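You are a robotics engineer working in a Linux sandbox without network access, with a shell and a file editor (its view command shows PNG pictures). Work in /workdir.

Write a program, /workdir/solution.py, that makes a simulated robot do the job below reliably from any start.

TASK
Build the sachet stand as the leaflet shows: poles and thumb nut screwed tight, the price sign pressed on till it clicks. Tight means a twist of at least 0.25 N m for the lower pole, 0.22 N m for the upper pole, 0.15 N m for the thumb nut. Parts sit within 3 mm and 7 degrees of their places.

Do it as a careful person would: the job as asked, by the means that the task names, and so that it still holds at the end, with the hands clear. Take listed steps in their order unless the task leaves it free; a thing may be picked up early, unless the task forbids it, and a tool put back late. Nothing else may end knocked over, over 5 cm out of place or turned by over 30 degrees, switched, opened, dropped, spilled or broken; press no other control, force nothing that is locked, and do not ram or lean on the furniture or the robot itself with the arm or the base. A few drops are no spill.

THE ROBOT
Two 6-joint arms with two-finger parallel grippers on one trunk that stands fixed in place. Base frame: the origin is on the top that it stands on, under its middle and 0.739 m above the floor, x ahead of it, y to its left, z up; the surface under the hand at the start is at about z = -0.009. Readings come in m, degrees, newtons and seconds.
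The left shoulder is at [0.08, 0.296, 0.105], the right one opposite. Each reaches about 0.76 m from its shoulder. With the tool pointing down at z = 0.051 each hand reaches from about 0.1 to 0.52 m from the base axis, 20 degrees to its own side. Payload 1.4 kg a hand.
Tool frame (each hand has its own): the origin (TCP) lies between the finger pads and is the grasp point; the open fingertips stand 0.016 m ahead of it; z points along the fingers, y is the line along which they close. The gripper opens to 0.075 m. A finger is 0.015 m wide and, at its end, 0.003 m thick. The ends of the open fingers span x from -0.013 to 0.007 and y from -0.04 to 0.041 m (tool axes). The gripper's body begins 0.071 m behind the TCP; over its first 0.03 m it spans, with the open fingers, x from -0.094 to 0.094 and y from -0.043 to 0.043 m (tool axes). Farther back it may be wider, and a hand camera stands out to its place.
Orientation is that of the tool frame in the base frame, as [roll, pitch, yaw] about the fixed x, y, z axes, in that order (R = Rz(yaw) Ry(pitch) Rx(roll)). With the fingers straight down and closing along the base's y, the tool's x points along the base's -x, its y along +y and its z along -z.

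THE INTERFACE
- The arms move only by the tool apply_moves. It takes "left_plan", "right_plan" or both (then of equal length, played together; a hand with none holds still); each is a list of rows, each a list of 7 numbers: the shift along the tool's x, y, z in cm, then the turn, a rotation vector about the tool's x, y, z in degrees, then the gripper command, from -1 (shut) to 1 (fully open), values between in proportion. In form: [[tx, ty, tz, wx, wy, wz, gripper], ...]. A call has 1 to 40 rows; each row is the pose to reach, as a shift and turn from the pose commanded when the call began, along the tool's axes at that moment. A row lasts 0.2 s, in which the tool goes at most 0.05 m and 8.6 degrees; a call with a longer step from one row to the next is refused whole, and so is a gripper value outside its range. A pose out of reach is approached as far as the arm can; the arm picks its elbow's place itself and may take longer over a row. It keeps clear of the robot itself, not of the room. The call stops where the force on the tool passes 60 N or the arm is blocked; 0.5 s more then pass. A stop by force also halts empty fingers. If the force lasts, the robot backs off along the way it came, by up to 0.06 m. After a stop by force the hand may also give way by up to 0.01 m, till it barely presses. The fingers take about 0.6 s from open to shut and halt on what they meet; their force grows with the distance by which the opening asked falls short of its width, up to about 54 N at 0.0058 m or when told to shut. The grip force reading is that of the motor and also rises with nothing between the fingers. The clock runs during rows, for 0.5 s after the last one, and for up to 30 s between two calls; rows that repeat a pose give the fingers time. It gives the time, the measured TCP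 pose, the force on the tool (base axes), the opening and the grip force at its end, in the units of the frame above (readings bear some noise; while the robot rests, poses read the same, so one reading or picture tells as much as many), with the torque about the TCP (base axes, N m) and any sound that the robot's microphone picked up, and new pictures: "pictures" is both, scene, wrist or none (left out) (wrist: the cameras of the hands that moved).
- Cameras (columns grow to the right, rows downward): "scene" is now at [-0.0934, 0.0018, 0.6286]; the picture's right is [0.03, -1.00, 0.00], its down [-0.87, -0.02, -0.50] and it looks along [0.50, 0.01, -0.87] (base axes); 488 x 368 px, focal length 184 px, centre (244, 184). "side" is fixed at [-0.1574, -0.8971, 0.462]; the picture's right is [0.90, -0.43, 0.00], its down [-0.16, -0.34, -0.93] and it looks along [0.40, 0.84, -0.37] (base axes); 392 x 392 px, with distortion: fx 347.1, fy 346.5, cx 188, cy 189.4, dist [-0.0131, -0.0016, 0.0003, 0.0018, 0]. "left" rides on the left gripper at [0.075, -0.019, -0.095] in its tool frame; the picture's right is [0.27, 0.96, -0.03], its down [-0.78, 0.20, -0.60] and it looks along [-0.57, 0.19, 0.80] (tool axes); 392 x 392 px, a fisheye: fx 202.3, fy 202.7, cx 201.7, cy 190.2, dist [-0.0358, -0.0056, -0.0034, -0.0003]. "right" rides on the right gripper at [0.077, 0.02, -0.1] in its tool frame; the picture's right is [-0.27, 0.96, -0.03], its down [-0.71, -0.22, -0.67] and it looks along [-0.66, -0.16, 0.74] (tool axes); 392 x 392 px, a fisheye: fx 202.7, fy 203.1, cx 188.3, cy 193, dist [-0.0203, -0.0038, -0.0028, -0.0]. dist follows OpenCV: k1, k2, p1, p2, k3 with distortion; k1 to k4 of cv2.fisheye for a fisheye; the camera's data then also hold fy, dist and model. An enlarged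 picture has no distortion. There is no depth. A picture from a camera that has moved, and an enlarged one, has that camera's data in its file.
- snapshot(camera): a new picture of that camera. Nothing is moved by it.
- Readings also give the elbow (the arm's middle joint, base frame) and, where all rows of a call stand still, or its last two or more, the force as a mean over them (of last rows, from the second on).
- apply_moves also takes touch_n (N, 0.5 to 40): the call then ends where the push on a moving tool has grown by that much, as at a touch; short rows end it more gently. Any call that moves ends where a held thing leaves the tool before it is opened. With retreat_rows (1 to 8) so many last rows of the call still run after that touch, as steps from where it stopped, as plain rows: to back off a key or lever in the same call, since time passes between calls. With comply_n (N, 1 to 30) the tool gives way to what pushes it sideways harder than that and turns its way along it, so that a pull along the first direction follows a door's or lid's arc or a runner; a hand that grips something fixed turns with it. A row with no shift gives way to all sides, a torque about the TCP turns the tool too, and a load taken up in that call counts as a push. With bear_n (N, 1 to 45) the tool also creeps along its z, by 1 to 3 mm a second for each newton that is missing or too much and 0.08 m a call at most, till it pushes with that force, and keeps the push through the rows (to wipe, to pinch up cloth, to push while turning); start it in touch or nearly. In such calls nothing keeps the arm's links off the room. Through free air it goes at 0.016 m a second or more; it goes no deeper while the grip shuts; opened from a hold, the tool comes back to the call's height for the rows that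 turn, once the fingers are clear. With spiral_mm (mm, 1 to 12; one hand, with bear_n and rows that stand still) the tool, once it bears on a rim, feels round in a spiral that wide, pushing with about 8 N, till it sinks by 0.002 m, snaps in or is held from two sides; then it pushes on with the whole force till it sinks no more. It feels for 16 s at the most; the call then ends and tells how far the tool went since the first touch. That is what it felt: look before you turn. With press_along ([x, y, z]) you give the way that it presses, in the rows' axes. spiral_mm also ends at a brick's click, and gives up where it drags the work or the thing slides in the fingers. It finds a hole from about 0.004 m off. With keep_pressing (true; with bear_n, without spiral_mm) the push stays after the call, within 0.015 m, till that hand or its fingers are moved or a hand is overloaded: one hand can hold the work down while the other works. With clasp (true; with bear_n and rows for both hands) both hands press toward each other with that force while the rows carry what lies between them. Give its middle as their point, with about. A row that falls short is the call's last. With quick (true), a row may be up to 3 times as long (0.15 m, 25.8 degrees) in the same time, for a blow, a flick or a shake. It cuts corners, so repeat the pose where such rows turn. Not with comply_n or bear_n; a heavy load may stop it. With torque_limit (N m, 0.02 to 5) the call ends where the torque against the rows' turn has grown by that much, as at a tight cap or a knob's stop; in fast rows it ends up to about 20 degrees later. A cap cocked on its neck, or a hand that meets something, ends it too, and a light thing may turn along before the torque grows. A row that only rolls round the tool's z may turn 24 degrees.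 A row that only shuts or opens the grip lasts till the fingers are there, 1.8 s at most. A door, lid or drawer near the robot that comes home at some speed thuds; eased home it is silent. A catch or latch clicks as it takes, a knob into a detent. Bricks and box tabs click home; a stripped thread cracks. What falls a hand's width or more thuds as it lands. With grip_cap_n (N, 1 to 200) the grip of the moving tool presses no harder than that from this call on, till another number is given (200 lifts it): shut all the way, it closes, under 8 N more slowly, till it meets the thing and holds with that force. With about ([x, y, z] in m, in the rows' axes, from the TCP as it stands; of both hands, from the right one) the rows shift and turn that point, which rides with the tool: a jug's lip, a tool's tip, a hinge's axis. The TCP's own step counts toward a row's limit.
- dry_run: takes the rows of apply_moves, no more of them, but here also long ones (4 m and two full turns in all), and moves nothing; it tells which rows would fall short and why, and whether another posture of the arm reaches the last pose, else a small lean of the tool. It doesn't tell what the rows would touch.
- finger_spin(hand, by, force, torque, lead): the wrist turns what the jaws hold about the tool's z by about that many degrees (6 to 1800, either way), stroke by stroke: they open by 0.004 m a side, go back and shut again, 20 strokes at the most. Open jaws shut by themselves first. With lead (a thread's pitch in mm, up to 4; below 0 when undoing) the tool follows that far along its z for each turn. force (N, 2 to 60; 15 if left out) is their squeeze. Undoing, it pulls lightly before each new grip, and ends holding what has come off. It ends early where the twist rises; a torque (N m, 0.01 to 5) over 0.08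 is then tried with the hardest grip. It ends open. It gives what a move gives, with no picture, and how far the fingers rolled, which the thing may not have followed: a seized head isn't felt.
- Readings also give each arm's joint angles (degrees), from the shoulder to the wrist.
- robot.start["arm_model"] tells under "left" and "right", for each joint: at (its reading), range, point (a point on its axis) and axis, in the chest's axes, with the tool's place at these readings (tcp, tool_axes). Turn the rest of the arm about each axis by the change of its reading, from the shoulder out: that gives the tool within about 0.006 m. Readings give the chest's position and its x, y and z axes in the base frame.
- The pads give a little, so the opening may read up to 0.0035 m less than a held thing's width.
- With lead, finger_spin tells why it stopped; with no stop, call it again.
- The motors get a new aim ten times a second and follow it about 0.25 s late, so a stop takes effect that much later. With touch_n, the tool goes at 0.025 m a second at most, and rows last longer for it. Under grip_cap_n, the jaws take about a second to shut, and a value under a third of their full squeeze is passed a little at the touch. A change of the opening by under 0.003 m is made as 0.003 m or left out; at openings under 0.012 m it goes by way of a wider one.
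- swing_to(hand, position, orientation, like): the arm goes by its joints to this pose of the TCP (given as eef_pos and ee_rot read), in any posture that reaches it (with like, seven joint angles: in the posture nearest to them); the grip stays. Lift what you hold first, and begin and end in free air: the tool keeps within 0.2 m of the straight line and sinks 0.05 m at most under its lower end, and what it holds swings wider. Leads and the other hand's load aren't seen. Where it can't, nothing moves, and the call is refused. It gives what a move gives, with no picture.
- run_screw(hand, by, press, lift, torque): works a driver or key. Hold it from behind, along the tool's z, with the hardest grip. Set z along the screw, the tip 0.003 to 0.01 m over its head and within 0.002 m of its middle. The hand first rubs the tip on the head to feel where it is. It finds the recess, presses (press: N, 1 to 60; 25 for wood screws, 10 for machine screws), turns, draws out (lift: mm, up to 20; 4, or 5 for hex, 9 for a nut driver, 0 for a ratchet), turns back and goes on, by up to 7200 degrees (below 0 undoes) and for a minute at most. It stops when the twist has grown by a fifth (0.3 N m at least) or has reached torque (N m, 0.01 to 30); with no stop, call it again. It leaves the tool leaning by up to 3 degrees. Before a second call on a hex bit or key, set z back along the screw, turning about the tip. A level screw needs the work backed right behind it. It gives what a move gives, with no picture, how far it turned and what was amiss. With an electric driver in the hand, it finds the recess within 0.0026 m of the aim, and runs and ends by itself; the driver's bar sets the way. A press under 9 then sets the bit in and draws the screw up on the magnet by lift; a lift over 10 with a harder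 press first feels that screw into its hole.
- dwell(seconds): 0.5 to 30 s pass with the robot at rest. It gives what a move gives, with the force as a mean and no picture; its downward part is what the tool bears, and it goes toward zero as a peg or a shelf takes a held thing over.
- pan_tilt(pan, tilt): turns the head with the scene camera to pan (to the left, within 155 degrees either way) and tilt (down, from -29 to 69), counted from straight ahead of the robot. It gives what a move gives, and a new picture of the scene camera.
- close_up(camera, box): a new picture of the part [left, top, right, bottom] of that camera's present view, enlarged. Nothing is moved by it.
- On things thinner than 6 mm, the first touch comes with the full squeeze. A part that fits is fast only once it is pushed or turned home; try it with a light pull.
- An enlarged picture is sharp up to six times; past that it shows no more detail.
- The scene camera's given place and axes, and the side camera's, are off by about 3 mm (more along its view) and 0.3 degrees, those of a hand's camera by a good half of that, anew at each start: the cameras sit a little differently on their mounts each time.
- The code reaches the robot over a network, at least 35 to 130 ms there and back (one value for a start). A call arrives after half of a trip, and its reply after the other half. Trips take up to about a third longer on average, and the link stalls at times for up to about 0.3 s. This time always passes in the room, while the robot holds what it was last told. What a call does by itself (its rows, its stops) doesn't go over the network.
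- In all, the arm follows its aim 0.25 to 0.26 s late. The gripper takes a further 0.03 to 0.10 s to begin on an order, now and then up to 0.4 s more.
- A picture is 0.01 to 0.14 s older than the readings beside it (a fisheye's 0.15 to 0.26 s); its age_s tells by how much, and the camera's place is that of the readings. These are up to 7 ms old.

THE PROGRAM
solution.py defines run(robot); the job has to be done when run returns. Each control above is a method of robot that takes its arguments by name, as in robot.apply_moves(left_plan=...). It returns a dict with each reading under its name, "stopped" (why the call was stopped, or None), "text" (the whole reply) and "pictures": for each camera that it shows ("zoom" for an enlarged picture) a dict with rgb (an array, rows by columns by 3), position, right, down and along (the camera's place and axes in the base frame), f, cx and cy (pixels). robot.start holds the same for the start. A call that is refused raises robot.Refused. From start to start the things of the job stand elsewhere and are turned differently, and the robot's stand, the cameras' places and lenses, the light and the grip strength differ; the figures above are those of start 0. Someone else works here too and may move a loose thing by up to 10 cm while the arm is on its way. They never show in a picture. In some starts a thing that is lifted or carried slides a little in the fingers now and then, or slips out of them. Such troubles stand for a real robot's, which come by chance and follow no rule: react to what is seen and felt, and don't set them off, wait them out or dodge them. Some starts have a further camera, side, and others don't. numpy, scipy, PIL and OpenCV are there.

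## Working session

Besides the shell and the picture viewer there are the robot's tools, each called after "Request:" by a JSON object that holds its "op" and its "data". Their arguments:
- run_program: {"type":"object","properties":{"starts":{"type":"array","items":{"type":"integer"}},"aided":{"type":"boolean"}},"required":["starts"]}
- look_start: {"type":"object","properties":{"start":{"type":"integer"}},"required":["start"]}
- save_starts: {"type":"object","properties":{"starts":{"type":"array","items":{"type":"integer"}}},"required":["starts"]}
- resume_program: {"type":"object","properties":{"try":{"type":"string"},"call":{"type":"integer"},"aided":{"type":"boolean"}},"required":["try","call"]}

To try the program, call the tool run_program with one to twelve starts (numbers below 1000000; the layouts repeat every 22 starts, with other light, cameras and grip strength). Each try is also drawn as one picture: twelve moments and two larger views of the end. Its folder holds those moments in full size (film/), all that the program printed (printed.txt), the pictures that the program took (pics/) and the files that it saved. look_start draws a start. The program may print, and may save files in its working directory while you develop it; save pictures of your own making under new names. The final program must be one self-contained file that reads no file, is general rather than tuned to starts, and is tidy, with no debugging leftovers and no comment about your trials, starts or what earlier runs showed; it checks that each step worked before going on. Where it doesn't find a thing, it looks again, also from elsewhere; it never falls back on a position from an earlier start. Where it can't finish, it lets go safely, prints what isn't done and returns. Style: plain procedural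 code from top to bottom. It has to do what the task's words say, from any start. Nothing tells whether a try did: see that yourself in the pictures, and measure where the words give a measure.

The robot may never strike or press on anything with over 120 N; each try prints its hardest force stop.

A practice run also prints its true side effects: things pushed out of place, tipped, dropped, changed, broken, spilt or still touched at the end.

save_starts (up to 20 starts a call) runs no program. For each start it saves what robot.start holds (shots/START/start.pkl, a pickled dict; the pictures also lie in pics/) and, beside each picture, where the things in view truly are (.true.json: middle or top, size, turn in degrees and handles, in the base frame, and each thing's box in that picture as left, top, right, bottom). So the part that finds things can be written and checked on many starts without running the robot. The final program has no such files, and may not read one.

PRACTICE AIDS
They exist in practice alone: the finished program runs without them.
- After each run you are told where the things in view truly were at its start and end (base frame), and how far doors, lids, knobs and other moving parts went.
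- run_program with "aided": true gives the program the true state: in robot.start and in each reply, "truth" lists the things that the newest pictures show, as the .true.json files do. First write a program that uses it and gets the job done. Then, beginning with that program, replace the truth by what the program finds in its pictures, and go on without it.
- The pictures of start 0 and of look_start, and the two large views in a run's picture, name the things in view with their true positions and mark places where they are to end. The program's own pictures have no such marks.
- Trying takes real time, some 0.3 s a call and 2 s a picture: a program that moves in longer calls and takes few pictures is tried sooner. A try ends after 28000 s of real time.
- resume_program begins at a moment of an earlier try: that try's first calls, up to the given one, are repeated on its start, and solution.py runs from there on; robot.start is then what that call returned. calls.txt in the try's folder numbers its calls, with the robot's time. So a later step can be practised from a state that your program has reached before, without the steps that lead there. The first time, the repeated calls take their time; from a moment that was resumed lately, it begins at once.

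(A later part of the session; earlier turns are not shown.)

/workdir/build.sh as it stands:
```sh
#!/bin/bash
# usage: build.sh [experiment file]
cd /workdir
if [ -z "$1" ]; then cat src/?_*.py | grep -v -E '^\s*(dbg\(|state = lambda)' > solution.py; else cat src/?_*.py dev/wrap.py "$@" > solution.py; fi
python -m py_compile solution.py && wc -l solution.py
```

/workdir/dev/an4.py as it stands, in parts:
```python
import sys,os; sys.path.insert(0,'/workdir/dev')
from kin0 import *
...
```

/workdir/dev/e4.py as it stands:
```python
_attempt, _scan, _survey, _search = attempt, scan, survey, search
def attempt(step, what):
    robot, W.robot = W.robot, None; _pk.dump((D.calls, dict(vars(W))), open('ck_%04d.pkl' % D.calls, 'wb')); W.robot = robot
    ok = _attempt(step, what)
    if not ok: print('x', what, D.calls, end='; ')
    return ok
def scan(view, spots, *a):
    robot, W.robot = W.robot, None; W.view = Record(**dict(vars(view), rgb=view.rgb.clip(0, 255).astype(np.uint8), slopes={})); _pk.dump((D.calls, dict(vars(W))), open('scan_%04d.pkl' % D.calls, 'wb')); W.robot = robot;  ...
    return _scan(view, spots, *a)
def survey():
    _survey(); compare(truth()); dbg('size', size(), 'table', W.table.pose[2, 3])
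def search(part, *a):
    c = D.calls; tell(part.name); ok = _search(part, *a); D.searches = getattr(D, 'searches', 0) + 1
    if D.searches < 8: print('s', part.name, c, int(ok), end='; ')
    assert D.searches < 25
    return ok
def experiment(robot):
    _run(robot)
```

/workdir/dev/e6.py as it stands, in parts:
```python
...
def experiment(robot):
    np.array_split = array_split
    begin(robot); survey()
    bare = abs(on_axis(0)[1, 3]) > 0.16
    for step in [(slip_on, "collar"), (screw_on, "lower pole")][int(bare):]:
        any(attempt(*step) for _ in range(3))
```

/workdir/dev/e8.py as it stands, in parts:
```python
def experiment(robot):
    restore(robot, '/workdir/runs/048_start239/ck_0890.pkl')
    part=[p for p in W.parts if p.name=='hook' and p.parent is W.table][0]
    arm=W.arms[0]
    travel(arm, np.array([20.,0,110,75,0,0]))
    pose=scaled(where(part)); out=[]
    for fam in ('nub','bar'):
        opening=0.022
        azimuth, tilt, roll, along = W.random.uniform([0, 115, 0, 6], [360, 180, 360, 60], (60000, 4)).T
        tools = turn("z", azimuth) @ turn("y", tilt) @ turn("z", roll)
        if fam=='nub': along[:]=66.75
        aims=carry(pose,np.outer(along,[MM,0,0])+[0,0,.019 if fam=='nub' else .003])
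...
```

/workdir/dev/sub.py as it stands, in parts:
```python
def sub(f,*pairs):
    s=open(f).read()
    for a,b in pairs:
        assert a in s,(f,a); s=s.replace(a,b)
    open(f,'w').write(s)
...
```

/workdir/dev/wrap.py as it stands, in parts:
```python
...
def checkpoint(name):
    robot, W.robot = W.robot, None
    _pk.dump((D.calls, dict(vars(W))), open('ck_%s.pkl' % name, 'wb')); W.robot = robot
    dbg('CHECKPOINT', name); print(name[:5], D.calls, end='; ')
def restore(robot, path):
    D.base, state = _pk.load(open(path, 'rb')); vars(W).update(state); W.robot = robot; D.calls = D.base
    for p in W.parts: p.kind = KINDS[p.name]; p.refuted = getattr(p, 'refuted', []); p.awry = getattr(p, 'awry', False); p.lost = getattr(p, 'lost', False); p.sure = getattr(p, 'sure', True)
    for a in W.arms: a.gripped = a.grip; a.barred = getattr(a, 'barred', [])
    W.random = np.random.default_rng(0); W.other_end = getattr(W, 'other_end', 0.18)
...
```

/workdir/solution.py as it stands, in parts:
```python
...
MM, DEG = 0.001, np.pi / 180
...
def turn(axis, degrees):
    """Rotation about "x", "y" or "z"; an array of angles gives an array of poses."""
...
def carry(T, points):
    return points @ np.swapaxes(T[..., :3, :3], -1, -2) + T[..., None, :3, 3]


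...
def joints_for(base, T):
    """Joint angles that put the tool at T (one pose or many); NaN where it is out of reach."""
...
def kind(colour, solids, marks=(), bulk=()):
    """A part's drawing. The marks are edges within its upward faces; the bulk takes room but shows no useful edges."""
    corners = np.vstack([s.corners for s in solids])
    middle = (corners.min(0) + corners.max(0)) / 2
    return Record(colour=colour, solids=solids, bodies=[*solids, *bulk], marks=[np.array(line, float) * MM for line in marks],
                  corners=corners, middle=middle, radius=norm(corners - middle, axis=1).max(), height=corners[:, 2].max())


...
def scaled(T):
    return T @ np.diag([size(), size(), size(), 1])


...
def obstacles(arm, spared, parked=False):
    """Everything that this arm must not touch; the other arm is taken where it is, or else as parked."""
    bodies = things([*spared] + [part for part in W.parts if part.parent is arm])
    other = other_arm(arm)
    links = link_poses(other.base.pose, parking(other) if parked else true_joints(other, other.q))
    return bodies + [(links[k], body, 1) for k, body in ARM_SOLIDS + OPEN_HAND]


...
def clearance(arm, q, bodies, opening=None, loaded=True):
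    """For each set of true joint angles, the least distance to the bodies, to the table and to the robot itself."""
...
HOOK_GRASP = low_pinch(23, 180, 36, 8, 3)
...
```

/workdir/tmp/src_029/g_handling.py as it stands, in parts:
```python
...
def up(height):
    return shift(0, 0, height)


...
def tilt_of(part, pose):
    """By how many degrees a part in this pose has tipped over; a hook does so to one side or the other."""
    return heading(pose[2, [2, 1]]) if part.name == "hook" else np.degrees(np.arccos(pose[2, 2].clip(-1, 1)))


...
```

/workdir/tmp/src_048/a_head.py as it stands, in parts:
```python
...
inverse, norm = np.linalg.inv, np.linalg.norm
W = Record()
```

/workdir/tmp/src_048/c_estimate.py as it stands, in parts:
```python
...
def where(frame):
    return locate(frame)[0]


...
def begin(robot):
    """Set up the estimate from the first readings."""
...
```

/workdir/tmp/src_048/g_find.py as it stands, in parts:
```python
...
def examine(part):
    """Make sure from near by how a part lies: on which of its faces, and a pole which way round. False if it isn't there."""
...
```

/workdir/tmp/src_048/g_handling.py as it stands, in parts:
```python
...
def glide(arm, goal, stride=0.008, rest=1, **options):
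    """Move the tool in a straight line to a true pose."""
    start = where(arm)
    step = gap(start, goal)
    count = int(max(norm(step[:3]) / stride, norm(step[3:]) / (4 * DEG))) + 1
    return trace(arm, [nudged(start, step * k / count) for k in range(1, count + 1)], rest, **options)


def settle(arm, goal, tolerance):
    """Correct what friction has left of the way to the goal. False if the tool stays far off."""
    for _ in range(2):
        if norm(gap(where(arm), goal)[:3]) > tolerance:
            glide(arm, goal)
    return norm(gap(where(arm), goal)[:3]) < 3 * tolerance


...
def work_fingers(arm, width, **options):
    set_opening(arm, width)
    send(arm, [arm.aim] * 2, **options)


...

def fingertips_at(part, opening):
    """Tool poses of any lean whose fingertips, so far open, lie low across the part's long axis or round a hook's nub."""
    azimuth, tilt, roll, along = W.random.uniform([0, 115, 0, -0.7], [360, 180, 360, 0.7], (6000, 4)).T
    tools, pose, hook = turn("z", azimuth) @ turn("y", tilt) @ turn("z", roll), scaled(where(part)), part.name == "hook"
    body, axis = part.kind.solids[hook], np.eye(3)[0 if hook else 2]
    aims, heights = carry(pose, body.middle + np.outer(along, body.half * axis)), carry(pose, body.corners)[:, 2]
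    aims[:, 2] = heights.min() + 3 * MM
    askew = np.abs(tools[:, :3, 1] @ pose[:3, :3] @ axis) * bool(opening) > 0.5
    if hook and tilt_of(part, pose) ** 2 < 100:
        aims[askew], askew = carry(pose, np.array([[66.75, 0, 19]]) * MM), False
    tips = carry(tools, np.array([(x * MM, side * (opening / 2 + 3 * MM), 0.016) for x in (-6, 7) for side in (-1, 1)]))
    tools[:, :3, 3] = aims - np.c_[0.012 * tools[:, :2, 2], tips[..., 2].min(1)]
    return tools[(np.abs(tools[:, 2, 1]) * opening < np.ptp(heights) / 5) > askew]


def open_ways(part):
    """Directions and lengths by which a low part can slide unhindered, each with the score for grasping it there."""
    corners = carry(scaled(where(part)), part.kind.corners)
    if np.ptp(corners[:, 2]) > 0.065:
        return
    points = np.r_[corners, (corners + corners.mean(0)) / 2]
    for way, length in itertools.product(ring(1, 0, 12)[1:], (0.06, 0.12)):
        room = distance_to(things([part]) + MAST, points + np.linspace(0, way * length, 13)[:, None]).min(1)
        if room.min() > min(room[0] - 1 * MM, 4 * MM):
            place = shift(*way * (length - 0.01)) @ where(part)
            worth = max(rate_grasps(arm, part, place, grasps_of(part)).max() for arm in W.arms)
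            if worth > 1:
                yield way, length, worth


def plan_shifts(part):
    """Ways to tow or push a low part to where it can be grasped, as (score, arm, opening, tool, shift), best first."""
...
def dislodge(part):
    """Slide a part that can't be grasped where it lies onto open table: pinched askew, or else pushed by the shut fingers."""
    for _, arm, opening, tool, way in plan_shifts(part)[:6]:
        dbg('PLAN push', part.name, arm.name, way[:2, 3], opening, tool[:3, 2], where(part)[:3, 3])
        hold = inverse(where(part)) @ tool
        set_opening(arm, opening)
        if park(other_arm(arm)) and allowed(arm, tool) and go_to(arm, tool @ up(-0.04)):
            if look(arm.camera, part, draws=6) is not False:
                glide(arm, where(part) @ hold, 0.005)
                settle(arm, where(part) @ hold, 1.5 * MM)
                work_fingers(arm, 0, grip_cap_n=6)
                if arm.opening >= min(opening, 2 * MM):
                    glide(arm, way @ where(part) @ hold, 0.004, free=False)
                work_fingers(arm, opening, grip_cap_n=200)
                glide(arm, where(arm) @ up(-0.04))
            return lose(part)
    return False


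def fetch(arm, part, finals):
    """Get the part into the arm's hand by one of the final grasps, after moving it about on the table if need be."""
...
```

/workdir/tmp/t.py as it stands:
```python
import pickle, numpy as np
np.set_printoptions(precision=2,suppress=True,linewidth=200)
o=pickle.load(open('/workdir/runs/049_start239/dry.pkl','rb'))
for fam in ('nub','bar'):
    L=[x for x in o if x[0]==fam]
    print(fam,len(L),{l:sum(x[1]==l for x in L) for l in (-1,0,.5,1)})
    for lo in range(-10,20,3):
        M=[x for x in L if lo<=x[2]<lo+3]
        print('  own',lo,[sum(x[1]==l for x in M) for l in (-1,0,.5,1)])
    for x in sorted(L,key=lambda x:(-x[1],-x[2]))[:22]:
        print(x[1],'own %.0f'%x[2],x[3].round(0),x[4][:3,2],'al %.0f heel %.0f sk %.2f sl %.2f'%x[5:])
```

```bash
cd /workdir && find runs -path 'runs/0[0-3]*' \( -name 'ck_*.pkl' -o -name 'scan_*.pkl' -o -name 'fit_*.jpg' \) -delete; find runs -name 'scan_*.pkl' -delete; du -sh runs; cat src/h_steps.py
```

```text
2.3G	runs


# ---------------------------------------------------------------- joining

TIP, SHOULDER, PITCH = 232.7, 210.6, 1.25
STACK = {
    "collar": Record(edges=(42, 32), seat=18, grasps=[low_pinch(0, 0, tilt, 10, 2.5) for tilt in (10, 20, 30)]),
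    "lower pole": Record(edges=(42,), thread=38, seat=32, torque=0.25, grips=3, grasps=[pinch(0, 58, 0, 10, 3)]),
    "upper pole": Record(edges=(116,), thread=112, seat=106, torque=0.22, grips=1, grasps=[pinch(0, 57, 0, 35, 5)]),
    "hub": Record(edges=(TIP, SHOULDER), seat=180, grasps=[low_pinch(0, 0, 42, 9, 5)]),
    "cover": Record(edges=(TIP, SHOULDER), seat=202, grasps=[low_pinch(1, 0, 40, 12, 1)]),
    "nut": Record(edges=(TIP, 227), thread=220, seat=SHOULDER, torque=0.15, grips=1, grasps=[low_pinch(1, 0, 40, 12, 3)]),
    "sign": Record(edges=(TIP, 230), seat=222.7, grasps=[low_pinch(0, 0, 41, 6, 6)]),
}
HOOK_GRASP = low_pinch(23, 180, 36, 8, 3)
FLOOR, RIM = 4, 22  # of the hub's pockets
STIFFNESS = np.array([1.4, 1.4, 1.4, 0.175, 0.175, 0.175])  # N m per degree
MOUNTED = spread((0.3, 0.3, 0.5), (0.5, 0.5, 4))
HOVER = 0.02


def on_axis(height):
    """The foot's frame, raised to a height of the drawings."""
    return where(named("foot")) @ up(height * MM * size())


def height_of(part):
    return relation(part, named("foot"))[0][2, 3] / (MM * size())


def stand():
    """The foot and all that is on it, from the bottom up."""
    built = [part for part in W.parts if part.parent is named("foot") or part.parent is named("hub")]
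    return [named("foot")] + sorted(built, key=height_of)


def outward(arm):
    """The direction from the arm's base to the stand, in degrees about the foot's axis."""
    return heading((on_axis(0) - arm.base.pose)[:, 3]) - heading(on_axis(0)[:, 0])


def taken_slots():
    return [heading(part.pose[:, 0]) for part in W.parts if part.parent is named("hub")]


def sight_hooks():
    """See by its hooks how the hub is turned: a light knock may spin it, and its slots all look alike."""
    hub, angles = named("hub"), np.arange(0, 360, 2)
    bar = np.linspace((35, 0, FLOOR + 9), (85, 0, FLOOR + 7), 11) * MM
    points = carry(scaled(relation(hub, W.scene)[0]) @ turn("z", angles), bar).reshape(-1, 3)
    view = taken_slots() and close_up(W.scene, points, 0.005)
    if view:
        yellow = cv2.remap(tint(view.rgb, "yellow"), np.float32([pixels_of(view, points)]), None, cv2.INTER_LINEAR) > 0.35
        shown = ~hidden(W.scene, carry(relation(W.scene, W.table)[0], 0.95 * points))
        evidence = ((yellow - 0.5) * shown).reshape(len(angles), -1).mean(1)
        score = sum(np.roll(evidence, -round(slot / 2)) for slot in taken_slots())
        dbg('SPIN', len(taken_slots()), round(score[np.arange(-2, 3)].max(), 2), round(score.max(), 2), angles[score.argmax()])
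        if score.max() > score[np.arange(-2, 3)].max() + 0.4:
            hub.pose = hub.pose @ turn("z", angles[score.argmax()])
            loosen(hub, spread(0, (0, 0, 8)))


def sight_stand(cameras, drift=0.3):
    """Measure the top of the stand, which may have drifted by so many mm. False if it wasn't there when last in view."""
    loosen(named("foot"), spread((drift, drift, 0), 0))
    if cameras[-1] is W.scene:
        sight_hooks()
    tops = [part for part in stand() if part.name != "hook"][-2:]
    answers = [look(camera, part, draws=4) for camera in cameras for part in tops]
    W.stand_seen = True in answers or W.stand_seen and False not in answers
    return W.stand_seen


def find_stand():
    """Make sure of the stand's place from afar, and search for it if it has been moved."""
    if W.stand_seen and sight_stand([W.scene], 1):
        return True
    for arm in W.arms:
        travel(arm, lookout(arm, 0), 1)
    foot, hub, parts = named("foot"), named("hub"), stand()
    before = foot.pose
    for part in parts:
        part.found = False
    found = search(foot, 6 if len(parts) < 4 else 1)
    for part in parts:
        part.found = True
    if not found:
        reset(foot, W.table, before, FRESH)
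    if hub.parent is foot:
        loosen(hub, spread(0, (0, 0, 15)))
        look(W.scene, hub, draws=30)
    W.stand_seen = False
    W.stand_seen = sight_stand([W.scene]) or found
    return W.stand_seen


def in_line(part, pose):
    """Whether the part is turned about as in this pose."""
    return norm(gap(where(part), pose)[3:]) < 25 * DEG


def hover(arm, part, goal):
    """Bring the held part just over the pose that goal() gives, by sight. From too near, the collar hides the stud."""
    if not go_to(arm, up(HOVER + 0.014 * (part.name == "collar")) @ goal() @ inverse(part.pose)):
        return False
    for lift in (0.01, 0.003):
        if not check_grip(arm, part) or slid(part) or not sight_stand((arm.camera, W.scene)) or not in_line(part, goal()):
            return False
        look(W.scene, part)
        glide(arm, up(lift) @ goal() @ inverse(part.pose), 0.003, rest=2)
    return check_grip(arm, part)


def spiral(radius, rows=38, loops=3):
    """Small shifts that wind out to the radius and come back to the middle."""
    along = np.linspace(0, 1, rows)
    out, angle = radius * np.interp(along, [0, 0.1, 0.85, 1], [0, 0.4, 1, 0]), 2 * np.pi * (loops * along + W.random.uniform())
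    return np.array([shift(x, y, 0) for x, y in zip(out * np.cos(angle), out * np.sin(angle))])


def look_anew(arm, part, tool):
    """Lift the held part off what it has caught on, to this tool pose, and measure both again."""
    glide(arm, tool, 0.002, rest=2)
    if not check_grip(arm, part):
        return False
    look(W.scene, part)
    return sight_stand((arm.camera, W.scene), 1)


def pass_edge(arm, part, spin, edge):
    """Lower the held part over an edge of the stud. Where it catches, feel round for the hole, ever wider and harder."""
    def tool(height):
        return shift(*lead, 0) @ on_axis(edge + height) @ spin @ inverse(part.pose)

    job, lead = STACK[part.name], np.zeros(2)
    room = edge - max(stop for stop in (*job.edges, getattr(job, "thread", job.seat)) if stop < edge)
    for count in range(8):
        deeper = 6 if count > 2 and room > 8 else 0
        if count % 2:
            trace(arm, spiral((2.4 + 0.6 * count) * MM) @ tool(-4 - deeper), free=False)
        elif count and not look_anew(arm, part, tool(3)):
            return False
        glide(arm, tool(-5.5 - deeper), 0.002, free=False)
        dbg('EDGE', part.name, edge, count, rel(part, named('foot')), height_of(part))
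        if height_of(part) < edge - 2.5 - deeper / 3:
            return holds(arm, part) or check_grip(arm, part)
        lead = np.clip(lead - (where(part) - on_axis(0))[:2, 3] / 2, -3 * MM, 3 * MM)
    return False


def rate_turns(arm, tool, angles, opening, lift=0.0):
    """Scores for a tool pose, given in the foot's frame, turned about the stand's axis by each of the angles."""
    tools = on_axis(0) @ turn("z", angles) @ tool
    return rate(arm, tools, stand(), opening, up(lift) @ tools)


def stroke(arm, tool, opening, lift=0.0):
    """The longest run of such turns that the arm can make, clockwise."""
    angles = outward(arm) - heading(-tool[:, 0]) + np.arange(100, -101, -5)
    able = dict(zip(angles, rate_turns(arm, tool, angles, opening, lift) > 0))
    return np.array(max((list(run) for ok, run in itertools.groupby(angles, able.get) if ok), key=len, default=[]))


def withdraw(arm):
    glide(arm, where(arm) @ shift(0, 0, -0.04), rest=2)


def look_on_stud(arm, part):
    """See whether a part that has left the fingers at the stud rides on it."""
    job, spin = STACK[part.name], turn("z", heading(relation(part, named("foot"))[0][:, 0]))
    for height in np.clip(height_of(part), job.seat, getattr(job, "thread", job.seat)), job.edges[-1]:
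        reset(part, named("foot"), up(height * MM * size()) @ spin, MOUNTED)
        part.found, part.play = True, MOUNTED
        if look(arm.camera, part, draws=6) and look(W.scene, part) is not False:
            return True
    return lose(part)


def thread_on(arm, part, choose):
    """Fetch a part and get it over the stud, turned by the angle that choose() gives. Returns that turn, or None."""
    job = STACK[part.name]
    if not fetch(arm, part, all_round(job.grasps)) or not find_stand():
        return None
    angles = stroke(arm, up(job.edges[0] * MM * size()) @ inverse(part.pose), span(part), HOVER)
    if not len(angles):
        put_away(arm)
        return None
    spin = turn("z", choose(angles))
    if hover(arm, part, lambda: on_axis(job.edges[0]) @ spin):
        if all(pass_edge(arm, part, spin, edge) for edge in job.edges):
            return spin
        glide(arm, up((job.edges[0] + 20 - height_of(part)) * MM) @ where(arm), 0.003, rest=2)
        put_away(arm)
        part.sure = False
    if not part.found and norm((where(part) - on_axis(0))[:2, 3]) < 0.008:
        work_fingers(arm, span(part))
        withdraw(arm)
        look_on_stud(arm, part)
    return None


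def middle_of(angles):
    return angles.mean()


def mount(arm, part, height):
    """Let go of a part that now rides on the stud."""
    spin = turn("z", heading(relation(part, named("foot"))[0][:, 0]))
    let_go(arm, part)
    reset(part, named("foot"), up(height * MM * size()) @ spin, MOUNTED)
    part.play = MOUNTED


def reach_for(arm, parts, grasps):
    """Bring the open fingers round one of these parts of the stand, by the handiest of the grasps. Returns that part, or None."""
    if not find_stand():
        return None
    choices = list(itertools.product(parts, grasps))
    part, grasp = choices[rate(arm, np.array([where(part) @ grasp for part, grasp in choices]), stand(), span(parts[0])).argmax()]
    set_opening(arm, span(part))
    near = go_to(arm, where(part) @ grasp @ up(-0.04)) and sight_stand([arm.camera])
    return part if near and glide(arm, where(part) @ grasp, 0.005) else None


def still_there(arm, part):
    """Whether a part that has been let go on the stand has stayed there, as far as the cameras can tell."""
    answers = [look(camera, part, draws=4) for camera in (arm.camera, W.scene)]
    return True in answers or False not in answers or lose(part)


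def is_seated(arm, part):
    """Look at a mounted part, and tell whether it is down on its seat."""
    loosen(part, spread((0, 0, 1), 0))
    seen = sight_stand((arm.camera, W.scene), 1.5) or find_stand()
    dbg('HEIGHT', part.name, seen, height_of(part) - STACK[part.name].seat)
    return seen and height_of(part) < STACK[part.name].seat + 2.5


def swivel(arm, angle):
    """Turn the tool about the stand's axis."""
    tool = up(1 * MM) @ inverse(on_axis(0)) @ where(arm)
    return trace(arm, on_axis(0) @ turn("z", np.linspace(0, angle, int(abs(angle) / 4) + 2)) @ tool, free=False)


def pocket(slot, height):
    """A hook's pose in the hub's frame: in the slot at this angle, with its underside at this height."""
    return turn("z", slot) @ shift(19.55 * MM * size(), 0, height * MM * size())


def leaning(share):
    """The tilt that lets one corner of a hook's head dip into its pocket first."""
    return turn("y", -8 * share) @ turn("x", -6 * share)


def hook_tool():
    """The tool, in the foot's frame, that holds a hook over a slot along the foot's x."""
    return up(STACK["hub"].seat * MM * size()) @ pocket(0, RIM) @ leaning(1) @ HOOK_GRASP


def slot_place(arm):
    """The angle about the foot's axis where a slot is filled, so that the hook can then bring the next slot there."""
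    angles = stroke(arm, hook_tool(), 0.026, HOVER)
    return max(angles.mean() - 30, min(angles[-1] + 15, angles.mean())) if len(angles) else outward(arm) + 180


def slip_on(arm, name):
    """Put the collar, the hub or the cover on."""
    part, seat = named(name), STACK[name].seat
    if part.parent is not named("foot"):
        spin = thread_on(arm, part, middle_of)
        if spin is None:
            return False
        for _ in range(12):
            height = height_of(part)
            if height < seat + 1.5:
                break
            tool = on_axis(max(height - 12, seat - 3)) @ spin @ inverse(part.pose)
            glide(arm, tool, 0.002, free=False)
            if height_of(part) > max(height - 2, seat + 1.5):
                trace(arm, spiral(2 * MM, 14, 1) @ tool, free=False)
        dbg('SEAT', height_of(part) - seat)
        if name == "hub":
            swivel(arm, wrapped(slot_place(arm) - heading(relation(part, named("foot"))[0][:, 0]), 60))
        mount(arm, part, seat if height_of(part) < seat + 3 else height_of(part))
        withdraw(arm)
    if is_seated(arm, part):
        return True
    attach(part, W.table, MOUNTED)
    return False


def twist(arm):
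    """The torque that the tool feels about the stand's axis, against a clockwise turn."""
    lever = (where(arm) - on_axis(0))[:3, 3]
    return W.reply[arm.name + "_ft_torque"][2] + np.cross(lever, W.reply[arm.name + "_contact_force"])[2]


def bear(arm, tools, force):
    """Aim the motors so that the tool, led through these true poses, presses down the stand's axis with the force."""
    aims = []
    for q in joints_for(arm.base.pose, np.array([*tools, tools[-1], tools[-1]])):
        axes, pivots = joint_axes(link_poses(arm.base.pose, q))
        aims.append(read_joints(arm, q) - force * np.cross(axes, on_axis(0)[:3, 3] - pivots)[:, 2] / STIFFNESS)
    return not np.isnan(aims).any() and send(arm, link_poses(arm.nominal, np.clip(aims, *JOINT_RANGE))[5])


def tighten(arm, torque, rows):
    """Grip hard, press down and turn on toward this twist, in small steps of so many rows. Returns the twist held."""
    work_fingers(arm, 0, grip_cap_n=200)
    tool, twists = inverse(on_axis(0)) @ where(arm), []
    for _ in range(14):
        tools = turn("z", np.linspace(0, -np.clip((torque - twist(arm)) / 0.17, 0, 3), rows)) @ tool
        bear(arm, on_axis(0) @ tools, 13)
        tool, twists = tools[-1], twists + [twist(arm)]
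    dbg('TIGHT', np.array(twists), W.reply[arm.name + "_contact_force"])
    bear(arm, [where(arm)], 0)
    return sorted(twists)[-4]


def run_down(arm, part):
    """Turn the part stroke by stroke till it resists, then tighten it, in several grips if it gives. True if it is tight."""
    job, resists, held, misses = STACK[part.name], False, [], 0
    for count in range(70):
        tool = up(height_of(part) * MM * size()) @ job.grasps[0]
        angles = stroke(arm, tool, span(part))
        if len(angles) < 6:
            return False
        sits = resists or held or height_of(part) < job.seat - 0.8
        now = angles.mean() + wrapped(heading(-relation(arm, named("foot"))[0][:, 0]) - angles.mean())
        set_opening(arm, span(part))
        trace(arm, on_axis(0) @ turn("z", np.linspace(now, angles[0], int(abs(angles[0] - now) / 7) + 2)) @ tool, rest=2)
        if sits or count % 3 == 0:
            loosen(part, spread((0, 0, 0.4), (0, 0, 10)))
            if not sight_stand([arm.camera] + [W.scene] * bool(sits), 2 if sits else 0.5) or height_of(part) > job.thread + 8:
                return False
        if sits and height_of(part) < job.seat + 2.5:
            settle(arm, on_axis(0) @ turn("z", angles[0]) @ tool, 1.2 * MM)
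            slow = bool(held) and job.grips > 1
            excess = tighten(arm, job.torque + (0.6 if slow else 0.47), 30 if slow else 2) - job.torque
            held = held + [excess] if excess > 0.1 else []
            if held:
                let_go(arm, part)
                if sum(value > 0.3 for value in held) >= job.grips or len(held) >= job.grips + 3:
                    return True
                continue
        set_opening(arm, 0)
        for piece in np.array_split(angles, 1 + len(angles) // 11 * (height_of(part) < job.seat + 1.5)):
            whole = trace(arm, on_axis(0) @ turn("z", piece) @ tool, free=False, grip_cap_n=17 if part.name == "nut" else 22)
            dbg('TWIST', count, whole, round(twist(arm), 2), 'h', round(height_of(part) - job.seat, 1), len(piece))
            resists = not whole or twist(arm) > 0.18
            if resists:
                break
        misses = misses + 1 if arm.opening < width_of(part) / 2 else 0
        if misses > 1:
            return lose(part)
        swept = 90 + wrapped(angles[0] - heading(-relation(arm, named("foot"))[0][:, 0]) - 90)
        part.pose = up(-PITCH * MM * swept / 360) @ turn("z", -swept) @ part.pose
    return False


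def screw_on(arm, name):
    """Put a pole or the nut on its thread, run it down and tighten it."""
    part, job = named(name), STACK[name]
    if part.parent is not named("foot"):
        spin = thread_on(arm, part, lambda angles: angles[len(angles) // 8])
        if spin is None:
            return False
        glide(arm, on_axis(job.thread - 4) @ spin @ inverse(part.pose), 0.002, free=False)
        dbg('THREAD', height_of(part) - job.thread)
        touch = height_of(part)
        tool = up((touch - 3) * MM * size()) @ spin @ inverse(part.pose)
        angles = stroke(arm, tool, span(part))
        angles = angles - 360 * np.round(angles[:1] / 360)
        trace(arm, on_axis(0) @ turn("z", np.r_[0, angles[angles < 0]]) @ tool, free=False)
        mount(arm, part, np.clip(touch + 0.3, job.thread - 3, job.thread - 0.4))
    elif not reach_for(arm, [part], all_round(job.grasps)):
        return False
    tight = run_down(arm, part)
    work_fingers(arm, span(part), grip_cap_n=200)
    withdraw(arm)
    if not part.found:
        look_on_stud(arm, part)
    return tight and is_seated(arm, part)


def press_on(arm, name):
    """Put the sign on the stud and press harder and harder till it clicks, rocking it a little if it jams."""
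    part, seat = named(name), STACK[name].seat
    if part.parent is not named("foot"):
        W.clicked = False
        spin = thread_on(arm, part, middle_of)
        if spin is None:
            return False
        glide(arm, on_axis(seat) @ spin @ inverse(part.pose), 0.002, free=False)
    elif reach_for(arm, [part], all_round(STACK[name].grasps)):
        work_fingers(arm, 0)
    else:
        return False
    tool, pivot = where(arm), on_axis(seat + 6)
    for force, rock in (6, 0), (10, 0), (14, 0), (18, 0), (18, 3), (22, 3), (25, 4), (28, 3), (28, 5), (33, 4), (33, 6):
        tilts = [nudged(np.eye(4), np.r_[0, 0, 0, T[:3, 3]]) for T in spiral(rock * DEG, 24 if rock else 2, 2)]
        if W.clicked or not bear(arm, pivot @ tilts @ inverse(pivot) @ tool, force) or (tool - where(arm))[2, 3] > 0.022:
            break
        dbg('PRESS', force, rock, rel(part, named('foot')), height_of(part))
    bear(arm, [up(-1.5 * MM) @ tool], 0)
    mount(arm, part, seat + 2 * (not W.clicked))
    withdraw(arm)
    seated = is_seated(arm, part)
    if not W.clicked:
        still_there(arm, part)
    return seated and W.clicked


# ---------------------------------------------------------------- the hooks

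def free_slots():
    return np.array([slot for slot in range(0, 360, 60) if all(abs(wrapped(slot - other)) > 30 for other in taken_slots())])


def hub_angle():
    return heading(named("hub").pose[:, 0])


def rate_slots(arm):
    return rate_turns(arm, hook_tool(), hub_angle() + free_slots(), 0.026, HOVER)


def sink_hook(arm, hook, slot):
    """Work the held hook's head into the pocket under it and down to the floor."""
    hub = named("hub")

    def tool(height, share=0.0):
        return where(hub) @ pocket(slot, height) @ leaning(share) @ inverse(hook.pose)

    def depth():
        return relation(hook, hub)[0][2, 3] / (MM * size())

    state = lambda: gap(np.eye(4), inverse(where(hub) @ pocket(slot, RIM)) @ where(hook)) / spread(1, 1)
    def spun():
        return not in_line(hook, where(hub) @ pocket(slot, RIM))

    for count in range(6):
        glide(arm, tool(RIM - 3.5, 1), 0.002, free=False)
        dbg('HOOK down', state())
        trace(arm, spiral((2.5 + count / 3) * MM) @ tool(RIM - 3.5, 1), rest=2, free=False)
        loosen(hub, MOUNTED)
        if not check_grip(arm, hook):
            return False
        sight_hooks()
        for camera in (arm.camera, W.scene):
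            look(camera, hub, draws=4)
        dbg('HOOK wiggled', state())
        if spun():
            break
        if depth() < RIM - 0.8:
            levelling = np.array([tool(RIM - 6 + 2 * share, share) for share in np.linspace(1, 0, 24)])
            trace(arm, spiral(1.5 * MM, 24, 2) @ levelling, free=False)
            dbg('HOOK level', state())
            stuck = 0
            while depth() > FLOOR + 1.2 and stuck < 3:
                before = depth()
                trace(arm, spiral((1 + stuck) * MM, 12, 1) @ tool(max(before - 7, FLOOR - 4)), free=False)
                stuck += depth() > before - 1
                dbg('HOOK deeper', state())
            if check_grip(arm, hook) and depth() < FLOOR + 2.5:
                return True
        loosen(hub, MOUNTED * [1, 1, 1, 1, 1, 3])
        if not holds(arm, hook) or not look_anew(arm, hook, tool(RIM + 5, depth() > RIM - 2)) or slid(hook) or spun():
            break
    glide(arm, up(0.02) @ where(arm), rest=2)
    return False


def bring_slot(arm):
    """With the hub in its grasp, the hand turns the nearest free slot to where it is filled, or as near as it can."""
    hub, reach = named("hub"), stroke(arm, relation(arm, named("foot"))[0], 0.026)
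    if len(free_slots()) and len(reach):
        reach = reach - 360 * np.round(reach.mean() / 360)
        wanted = wrapped(slot_place(arm) - hub_angle() - free_slots())
        angle = np.clip(wanted[np.argmin(np.abs(wanted - reach.mean()))], reach[-1], reach[0])
        swivel(arm, angle)
        hub.pose = hub.pose @ turn("z", angle)
    loosen(hub, MOUNTED)


def turn_hub(arm):
    """Turn the hub by one of its hooks, or by its rim if it has none."""
    hooks = [part for part in W.parts if part.parent is named("hub")]
    part = reach_for(arm, hooks, [HOOK_GRASP]) if hooks else reach_for(arm, [named("hub")], all_round(STACK["hub"].grasps))
    if part:
        work_fingers(arm, 0)
        bring_slot(arm)
        let_go(arm, part)
        withdraw(arm)
        sight_stand((arm.camera, W.scene))


def urgency(hook):
    """A held hook goes in first, and then the one that is hardest to get at, since each hook on the hub takes room."""
    if is_arm(hook.parent) or not hook.found:
        return 9 if hook.found else -9
    ease = max(rate_grasps(arm, hook, where(hook), grasps_of(hook)).max() for arm in W.arms)
    return 6 - ease if ease > 1 else ease


def hang(arm, count):
    """Drop hooks into the hub's slots till it has so many."""
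    hub = named("hub")
    if len(free_slots()) <= 6 - count:
        return True
    for _ in range(4):
        if rate_slots(arm).max() < 0 and put_away(arm):
            turn_hub(arm)
    loose = [part for part in W.parts if part.name == "hook" and part.parent is not hub]
    hook = max(loose, key=urgency)
    if not fetch(arm, hook, HOOK_GRASP[None]) or not find_stand() or rate_slots(arm).max() < 0:
        return False
    off = np.abs(wrapped(hub_angle() + free_slots() - slot_place(arm)))
    slot = free_slots()[np.argmin(off + 360 * (rate_slots(arm) < 0))]
    if not hover(arm, hook, lambda: where(hub) @ pocket(slot, RIM + 1.3) @ leaning(1)):
        return False
    if not sink_hook(arm, hook, slot):
        put_away(arm)
        return False
    reset(hook, hub, pocket(slot, FLOOR), spread((0.3, 0.3, 1), (1, 2, 1)))
    hook.play = spread(0.5, 2)
    bring_slot(arm)
    let_go(arm, hook)
    withdraw(arm)
    sight_stand((arm.camera, W.scene))
    return still_there(arm, hook)


# ---------------------------------------------------------------- the job

STEPS = [(slip_on, "collar"), (screw_on, "lower pole"), (screw_on, "upper pole"), (slip_on, "hub"),
         *[(hang, count) for count in range(1, 7)], (slip_on, "cover"), (screw_on, "nut"), (press_on, "sign")]


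def attempt(step, what):
    """One try at a step, by the arm that is nearer to the stand."""
    for arm in W.arms:
        arm.barred = []
    try:
        done = step(min(W.arms, key=lambda arm: norm((on_axis(0) - arm.base.pose)[:2, 3])), what)
    except W.robot.Refused as refusal:
        print("The robot refused a call:", refusal)
        return False
    dbg('STEP', what, done)
    return done


def finish():
    """Put down what the hands still hold, and take them clear."""
    for arm in W.arms:
        try:
            if put_away(arm):
                park(arm)
        except W.robot.Refused as refusal:
            print("The robot refused a call:", refusal)


def run(robot):
    begin(robot)
    survey()
    left = list(STEPS)
    while left and named("foot").found and any(attempt(*left[0]) for _ in range(6)):
        left.pop(0)
    finish()
    for step, what in left:
        print("Not done:", f"hook {what}" if step is hang else what)
    if not left:
        print("The sachet stand is built.")
```

```bash
cd /workdir && python3 - <<'E'
s=open('dev/e8.py').read()
s=s.replace("""    restore(robot, '/workdir/runs/048_start239/ck_0890.pkl')
    part=[p for p in W.parts if p.name=='hook' and p.parent is W.table][0]
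""","""    begin(robot); survey()
    part=min([p for p in W.parts if p.name=='hook'],key=lambda p: norm(where(p)[:2,3]-[.13,.35]))
    examine(part); checkpoint('near')
""")
open('dev/e8.py','w').write(s)
E
./build.sh dev/e4.py dev/e8.py
```

```text
2480 solution.py
```

Request:
{"op": "run_program", "data": {"starts": [239], "aided": true}}

```text
start 239: the program ran to its end; ended at 181 s after 395 calls; force stops 0; side effects: none; picture: runs/050_start239/film.png
truly, at the start (base frame, m): stand foot middle [0.36, 0.056, 0.012], turned -115.0 degrees; collar middle [0.087, -0.09, -0.002], turned 2.0 degrees; slotted hub middle [0.136, 0.066, 0.002], turned 100.0 degrees; hook arm middle [0.173, 0.187, 0.004], turned 15.0 degrees; hook arm middle [0.384, 0.461, 0.004], turned 111.0 degrees; hook arm middle [0.238, 0.269, 0.004], turned -14.0 degrees; hook arm middle [0.333, -0.197, 0.004], turned 100.0 degrees; hook arm middle [0.49, 0.262, 0.004], turned 92.0 degrees; hub cover middle [0.214, -0.21, -0.005], turned -16.0 degrees; lower pole middle [0.45, 0.297, 0.003], turned 99.0 degrees; upper pole middle [0.396, -0.094, 0.053], turned -63.0 degrees; thumb nut middle [0.447, 0.136, -0.003], turned -111.0 degrees; price sign middle [0.402, 0.288, 0.007], turned 102.0 degrees; rosette middle [0.361, -0.294, -0.001], turned -99.0 degrees; rosette middle [0.423, -0.253, -0.001], turned -91.0 degrees; plug-in bulb middle [0.286, -0.279, 0.0], turned -70.0 degrees
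truly, at the end (base frame, m): stand foot middle [0.36, 0.056, 0.012], turned -115.0 degrees; collar middle [0.087, -0.09, -0.002], turned 2.0 degrees; slotted hub middle [0.136, 0.066, 0.002], turned 100.0 degrees; hook arm middle [0.173, 0.187, 0.004], turned 15.0 degrees; hook arm middle [0.141, 0.341, 0.004], turned -95.0 degrees; hook arm middle [0.384, 0.461, 0.004], turned 111.0 degrees; hook arm middle [0.238, 0.269, 0.004], turned -14.0 degrees; hook arm middle [0.333, -0.197, 0.004], turned 100.0 degrees; hook arm middle [0.49, 0.262, 0.004], turned 92.0 degrees; hub cover middle [0.214, -0.21, -0.005], turned -16.0 degrees; lower pole middle [0.45, 0.297, 0.003], turned 99.0 degrees; upper pole middle [0.396, -0.094, 0.053], turned -63.0 degrees; thumb nut middle [0.447, 0.136, -0.003], turned -111.0 degrees; price sign middle [0.402, 0.288, 0.007], turned 102.0 degrees; plug-in bulb middle [0.288, -0.341, 0.0], turned -148.0 degrees; plug-in bulb middle [0.24, -0.298, 0.0], turned -78.0 degrees
s hook 58 1; near 92; calls 395 real s 187
```

```bash
cd /workdir && sed -i 's/049_start239/050_start239/' tmp/t.py && python3 tmp/t.py
```

```text
nub 110 {-1: 88, 0: 9, 0.5: 8, 1: 5}
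  own -10 [37, 2, 1, 0]
  own -7 [27, 3, 2, 0]
  own -4 [21, 2, 0, 0]
  own -1 [2, 0, 1, 0]
  own 2 [1, 1, 3, 4]
  own 5 [0, 1, 0, 0]
  own 8 [0, 0, 1, 1]
  own 11 [0, 0, 0, 0]
  own 14 [0, 0, 0, 0]
  own 17 [0, 0, 0, 0]
1 own 10 [  5.  11. 137.  73.   5.  16.] [-0.64  0.01 -0.77] al 67 heel 26 sk 0.89 sl 0.23
1 own 4 [ 13.  -3. 142.  70.   2.  17.] [-0.46 -0.07 -0.89] al 67 heel 53 sk 0.82 sl 0.17
1 own 4 [ 11.   6. 139.  72.   3.  19.] [-0.58 -0.06 -0.81] al 67 heel 35 sk 0.82 sl 0.23
1 own 3 [ 13.  11. 137.  72.   2.  17.] [-0.63 -0.12 -0.77] al 67 heel 26 sk 0.83 sl 0.21
1 own 3 [ 11. -10. 144.  69.   4.  23.] [-0.39 -0.01 -0.92] al 67 heel 64 sk 0.77 sl 0.21
0.5 own 9 [  3.   4. 139.  71.   5.  17.] [-0.56  0.06 -0.82] al 67 heel 38 sk 0.90 sl 0.23
0.5 own 3 [  8. -18. 146.  69.   6.  26.] [-0.29  0.06 -0.96] al 67 heel 77 sk 0.77 sl 0.20
0.5 own 3 [ 10. -20. 147.  69.   5.  24.] [-0.26  0.03 -0.96] al 67 heel 80 sk 0.77 sl 0.17
0.5 own 2 [ 12. -19. 147.  69.   4.  23.] [-0.27  0.   -0.96] al 67 heel 78 sk 0.75 sl 0.16
0.5 own 0 [ 17.   0. 141.  70.   1.  18.] [-0.49 -0.13 -0.86] al 67 heel 46 sk 0.77 sl 0.17
0.5 own -4 [ 20.  -4. 142.  70.   2.  24.] [-0.44 -0.13 -0.89] al 67 heel 53 sk 0.66 sl 0.21
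0.5 own -6 [ 23.   6. 139.  72.   0.  22.] [-0.54 -0.24 -0.81] al 67 heel 34 sk 0.66 sl 0.22
0.5 own -8 [ 24.   5. 139.  72.   0.  24.] [-0.53 -0.25 -0.81] al 67 heel 35 sk 0.62 sl 0.23
0 own 6 [  1.   6. 139.  71.   6.  15.] [-0.58  0.09 -0.81] al 67 heel 35 sk 0.92 sl 0.22
0 own 2 [ 17.   1. 141.  70.   0.  14.] [-0.49 -0.15 -0.86] al 67 heel 46 sk 0.81 sl 0.12
0 own -4 [ 22. -20. 147.  68.   0.  21.] [-0.24 -0.1  -0.97] al 67 heel 79 sk 0.66 sl 0.09
0 own -4 [ 22. -24. 148.  68.   1.  22.] [-0.2  -0.08 -0.98] al 67 heel 84 sk 0.66 sl 0.08
0 own -5 [ 25. -12. 145.  68.  -1.  19.] [-0.31 -0.17 -0.93] al 67 heel 67 sk 0.65 sl 0.09
0 own -6 [ 15. -20. 147.  69.   5.  30.] [-0.27  0.   -0.96] al 67 heel 80 sk 0.64 sl 0.19
0 own -6 [ 24. -14. 146.  69.  -0.  22.] [-0.31 -0.15 -0.94] al 67 heel 69 sk 0.62 sl 0.12
0 own -7 [ 20. -11. 144.  70.   3.  31.] [-0.38 -0.09 -0.92] al 67 heel 65 sk 0.56 sl 0.24
0 own -8 [ 24. -14. 145.  69.   1.  26.] [-0.32 -0.14 -0.94] al 67 heel 69 sk 0.57 sl 0.15
bar 110 {-1: 68, 0: 37, 0.5: 5, 1: 0}
  own -10 [41, 9, 0, 0]
  own -7 [21, 18, 2, 0]
  own -4 [5, 7, 1, 0]
  own -1 [1, 3, 2, 0]
  own 2 [0, 0, 0, 0]
  own 5 [0, 0, 0, 0]
  own 8 [0, 0, 0, 0]
  own 11 [0, 0, 0, 0]
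  own 14 [0, 0, 0, 0]
  own 17 [0, 0, 0, 0]
0.5 own 2 [ 25.  14. 134.  70.  17.  29.] [-0.65  0.02 -0.76] al 7 heel 18 sk 0.60 sl 0.49
0.5 own -1 [  8.  -5. 144.  67.  14.  43.] [-0.45  0.18 -0.87] al 50 heel 50 sk 0.57 sl 0.45
0.5 own -2 [ 27.  15. 133.  71.  14.  30.] [-0.65 -0.06 -0.76] al 15 heel 15 sk 0.56 sl 0.48
0.5 own -5 [ 35.  13. 134.  69.   9.  18.] [-0.55 -0.21 -0.81] al 14 heel 20 sk 0.59 sl 0.29
0.5 own -6 [ 35.   9. 135.  68.  12.  28.] [-0.54 -0.14 -0.83] al 9 heel 29 sk 0.46 sl 0.39
0 own 1 [ 15. -18. 148.  62.  23.  37.] [-0.29  0.32 -0.9 ] al 11 heel 75 sk 0.50 sl 0.43
0 own -0 [  4. -23. 151.  65.  20.  42.] [-0.22  0.32 -0.92] al 37 heel 78 sk 0.58 sl 0.38
0 own -0 [ 10. -19. 149.  64.  18.  39.] [-0.27  0.26 -0.93] al 33 heel 73 sk 0.55 sl 0.38
0 own -1 [ 15. -15. 147.  64.  16.  36.] [-0.32  0.2  -0.93] al 30 heel 67 sk 0.54 sl 0.37
0 own -1 [ 17. -14. 147.  63.  24.  42.] [-0.34  0.32 -0.88] al 6 heel 73 sk 0.41 sl 0.46
0 own -2 [ 24.  14. 135.  71.  14.  33.] [-0.65 -0.04 -0.76] al 25 heel 17 sk 0.55 sl 0.49
0 own -3 [ 26.  -6. 143.  64.  15.  30.] [-0.41  0.07 -0.91] al 15 heel 55 sk 0.49 sl 0.38
0 own -4 [  5.   0. 143.  70.   4. -65.] [-0.54  0.01 -0.84] al 14 heel 39 sk 0.55 sl 0.46
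0 own -4 [ 12.  -4. 143.  69.   2. -69.] [-0.47 -0.07 -0.88] al 12 heel 50 sk 0.58 sl 0.43
0 own -4 [ 27.   6. 139.  67.  10.  26.] [-0.53 -0.08 -0.85] al 28 heel 31 sk 0.58 sl 0.35
0 own -4 [  7.  -4. 145.  68.   5. -67.] [-0.48  0.03 -0.88] al 8 heel 45 sk 0.55 sl 0.41
0 own -4 [ 21.  -5. 144.  66.  10.  33.] [-0.44  0.02 -0.9 ] al 42 heel 48 sk 0.54 sl 0.36
0 own -5 [ 22. -15. 147.  64.   9.  30.] [-0.31  0.03 -0.95] al 43 heel 63 sk 0.55 sl 0.26
0 own -5 [  3. -26. 152.  65.  19.  44.] [-0.18  0.32 -0.93] al 40 heel 84 sk 0.57 sl 0.35
0 own -5 [ 21. -12. 146.  64.  19.  43.] [-0.38  0.2  -0.9 ] al 18 heel 68 sk 0.36 sl 0.43
0 own -5 [ 19. -12. 147.  65.  10.  35.] [-0.35  0.05 -0.93] al 46 heel 60 sk 0.53 sl 0.31
0 own -5 [ 24.   5. 139.  69.  14.  39.] [-0.57  0.01 -0.82] al 30 heel 35 sk 0.44 sl 0.49
```

```bash
cd /workdir && cat dev/sub.py; cat > tmp/ed.py <<'E'
import sys; sys.path.insert(0,'/workdir/dev')
from sub import sub
s=open('/workdir/src/g_handling.py').read()
a=s.index('def fingertips_at'); b=s.index('def open_ways')
new='''def fingertips_at(part, opening):
    """Tool poses of any lean whose fingertips, so far open, lie low across the part's long axis or round a hook's nub."""
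    azimuth, tilt, roll, along = W.random.uniform([0, 115, 0, -0.7], [360, 180, 360, 0.7], (9000, 4)).T
    tools, pose, hook = turn("z", azimuth) @ turn("y", tilt) @ turn("z", roll), scaled(where(part)), part.name == "hook"
    body, axis = part.kind.solids[hook], np.eye(3)[0 if hook else 2]
    aims, heights = carry(pose, body.middle + np.outer(along, body.half * axis)), carry(pose, body.corners)[:, 2]
    lengthwise, slope = tools[:, :3, 1] @ pose[:3, :3] @ axis * bool(opening), tools[:, 2, 1]
    good, dip = (np.abs(lengthwise) < 0.5) & (np.abs(slope) * opening < np.ptp(heights) / 5), np.abs(slope)
    if hook and tilt_of(part, pose) ** 2 < 100:
        toward_bar = slope * np.sign(lengthwise)
        nub = (np.abs(lengthwise) > 0.75) & (toward_bar > -0.33) & (toward_bar < 0.15)
        aims[nub], dip[nub], good[nub] = carry(pose, np.array([[66.75, 0, 19.5]]) * MM), toward_bar[nub].clip(0), True
    tips = carry(tools, np.array([(-6, 0, 16), (7, 0, 16)]) * MM)[..., 2].min(1) - dip * (opening / 2 + 3 * MM)
    tools[:, :3, 3] = aims - np.c_[0.009 * tools[:, :2, 2], tips]
    heels = carry(tools, np.array([(-94, -43, -71), (-94, 43, -71)]) * MM)[..., 2].min(1)
    return tools[good & (heels > heights.min() + 0.02)]


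'''
open('/workdir/src/g_handling.py','w').write(s[:a]+new+s[b:])
sub('/workdir/src/g_handling.py',('''                glide(arm, where(part) @ hold, 0.005)
                settle(arm, where(part) @ hold, 1.5 * MM)
                work_fingers(arm, 0, grip_cap_n=6)
                if arm.opening >= min(opening, 2 * MM):
                    glide(arm, way @ where(part) @ hold, 0.004, free=False)
                work_fingers(arm, opening, grip_cap_n=200)
                glide(arm, where(arm) @ up(-0.04))
''','''                if glide(arm, where(part) @ hold, 0.005) and (settle(arm, where(part) @ hold, 1 * MM) or not opening):
                    work_fingers(arm, 0, grip_cap_n=6)
                    if arm.opening >= min(opening, 2 * MM):
                        glide(arm, way @ where(part) @ hold, 0.004, free=False)
                    work_fingers(arm, opening, grip_cap_n=200)
                glide(arm, where(arm) @ up(-0.04))
'''))
E
python3 tmp/ed.py; cat > dev/e8.py <<'E'
def experiment(robot):
    begin(robot); survey()
    part=min([p for p in W.parts if p.name=='hook'],key=lambda p: norm(where(p)[:2,3]-[.13,.35]))
    examine(part); checkpoint('near')
    print(fetch(W.arms[0], part, HOOK_GRASP[None]), end=' ')
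E
./build.sh dev/e4.py dev/e8.py; cat > tmp/t.py <<'E'
import sys, time
sys.path.insert(0,'/workdir')
from solution import *
restore(None,'/workdir/runs/050_start239/ck_near.pkl')
part=min([p for p in W.parts if p.name=='hook'],key=lambda p: norm(where(p)[:2,3]-[.13,.35]))
t=time.time()
for s,arm,op,tool,way in plan_shifts(part)[:10]:
    q=joints_for(arm.base.pose,tool)
    print(round(s,1),arm.name,round(op,3),way[:2,3],q.round(0),tool[:3,2],tool[:3,1],np.array(clearance(arm,q,obstacles(arm,[part],True),op,False)).ravel()/MM)
print(time.time()-t)
E
cd tmp && python3 t.py
```

```text
def sub(f,*pairs):
    s=open(f).read()
    for a,b in pairs:
        assert a in s,(f,a); s=s.replace(a,b)
    open(f,'w').write(s)
def setfn(f,text):
    """replace top-level functions by name (or append)"""
    import re
    s=open(f).read()
    for blk in re.split(r'\n\n\n(?=def )',text.strip('\n')):
        name=re.match(r'def (\w+)',blk).group(1)
        m=re.search(r'^def %s\(.*?(?=\n\n\n\S|\Z)'%name,s,re.S|re.M)
        s=(s[:m.start()]+blk+s[m.end():]) if m else s.rstrip('\n')+'\n\n\n'+blk
    open(f,'w').write(s.rstrip('\n')+'\n')
def movefn(f,name,before):
    import re
    s=open(f).read()
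    m=re.search(r'^def %s\(.*?(?=\n\n\n\S|\n*\Z)'%name,s,re.S|re.M); blk=m.group(0)
    s=s[:m.start()-3]+s[m.end():]
    i=s.index('def %s('%before); s=s[:i]+blk+'\n\n\n'+s[i:]
    open(f,'w').write(s.rstrip('\n')+'\n')
def takefn(f,name):
    import re
    s=open(f).read()
    m=re.search(r'^def %s\(.*?(?=\n\n\n\S|\n*\Z)'%name,s,re.S|re.M); blk=m.group(0)
    s=s[:m.start()]+s[m.end():].lstrip('\n')
    open(f,'w').write(s.rstrip('\n')+'\n'); return blk
def putfn(f,blk,before):
    s=open(f).read(); i=s.index('\ndef %s('%before)+1
    open(f,'w').write(s[:i]+blk+'\n\n\n'+s[i:])
2455 solution.py
5.8 left 0.025 [0.05 0.03] [  2.   8. 139.  71.   6.  19.] [-0.6   0.09 -0.8 ] [-0.23  0.93  0.28] [17.96 16.16 11.48]
5.7 left 0.025 [ 0.06 -0.  ] [  4.  -7. 143.  69.   6.  22.] [-0.42  0.07 -0.9 ] [-0.37  0.9   0.24] [20.57 16.43  8.16]
4.4 left 0.025 [0.03 0.05] [ 10.   9. 138.  71.   2.  14.] [-0.61 -0.07 -0.79] [-0.34  0.92  0.18] [20.97 17.7   6.49]
4.2 left 0.025 [0.1  0.06] [  2.   8. 138.  71.   6.  17.] [-0.6   0.07 -0.8 ] [-0.21  0.95  0.24] [17.24 16.73  9.73]
4.2 left 0.025 [0.   0.12] [  4.   8. 138.  71.   5.  16.] [-0.6   0.03 -0.8 ] [-0.24  0.94  0.22] [19.06 17.    9.12]
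4.1 left 0.025 [0.06 0.1 ] [  0.   0. 141.  70.   7.  20.] [-0.5   0.12 -0.86] [-0.23  0.94  0.26] [22.39 16.26  9.25]
4.0 left 0.025 [ 0.12 -0.  ] [  8.   3. 140.  70.   4.  18.] [-0.54 -0.01 -0.84] [-0.34  0.91  0.21] [20.89 17.08  7.57]
2.1 left 0.025 [ 0.03 -0.05] [ -1.   1. 141.  70.   8.  21.] [-0.51  0.14 -0.85] [-0.22  0.93  0.29] [21.55 15.9  11.44]
1.8 left 0 [0.   0.12] [ 10.   9. 141.  70. -18. -41.] [-0.53 -0.41 -0.74] [ 0.24  0.77 -0.59] [10.28  9.75  6.92]
1.0 left 0 [ 0.03 -0.05] [ 57.  12. 131.  71.  -5. -42.] [-0.23 -0.52 -0.82] [-0.34  0.84 -0.43] [11.25  9.93 12.31]
10.685537576675415
```

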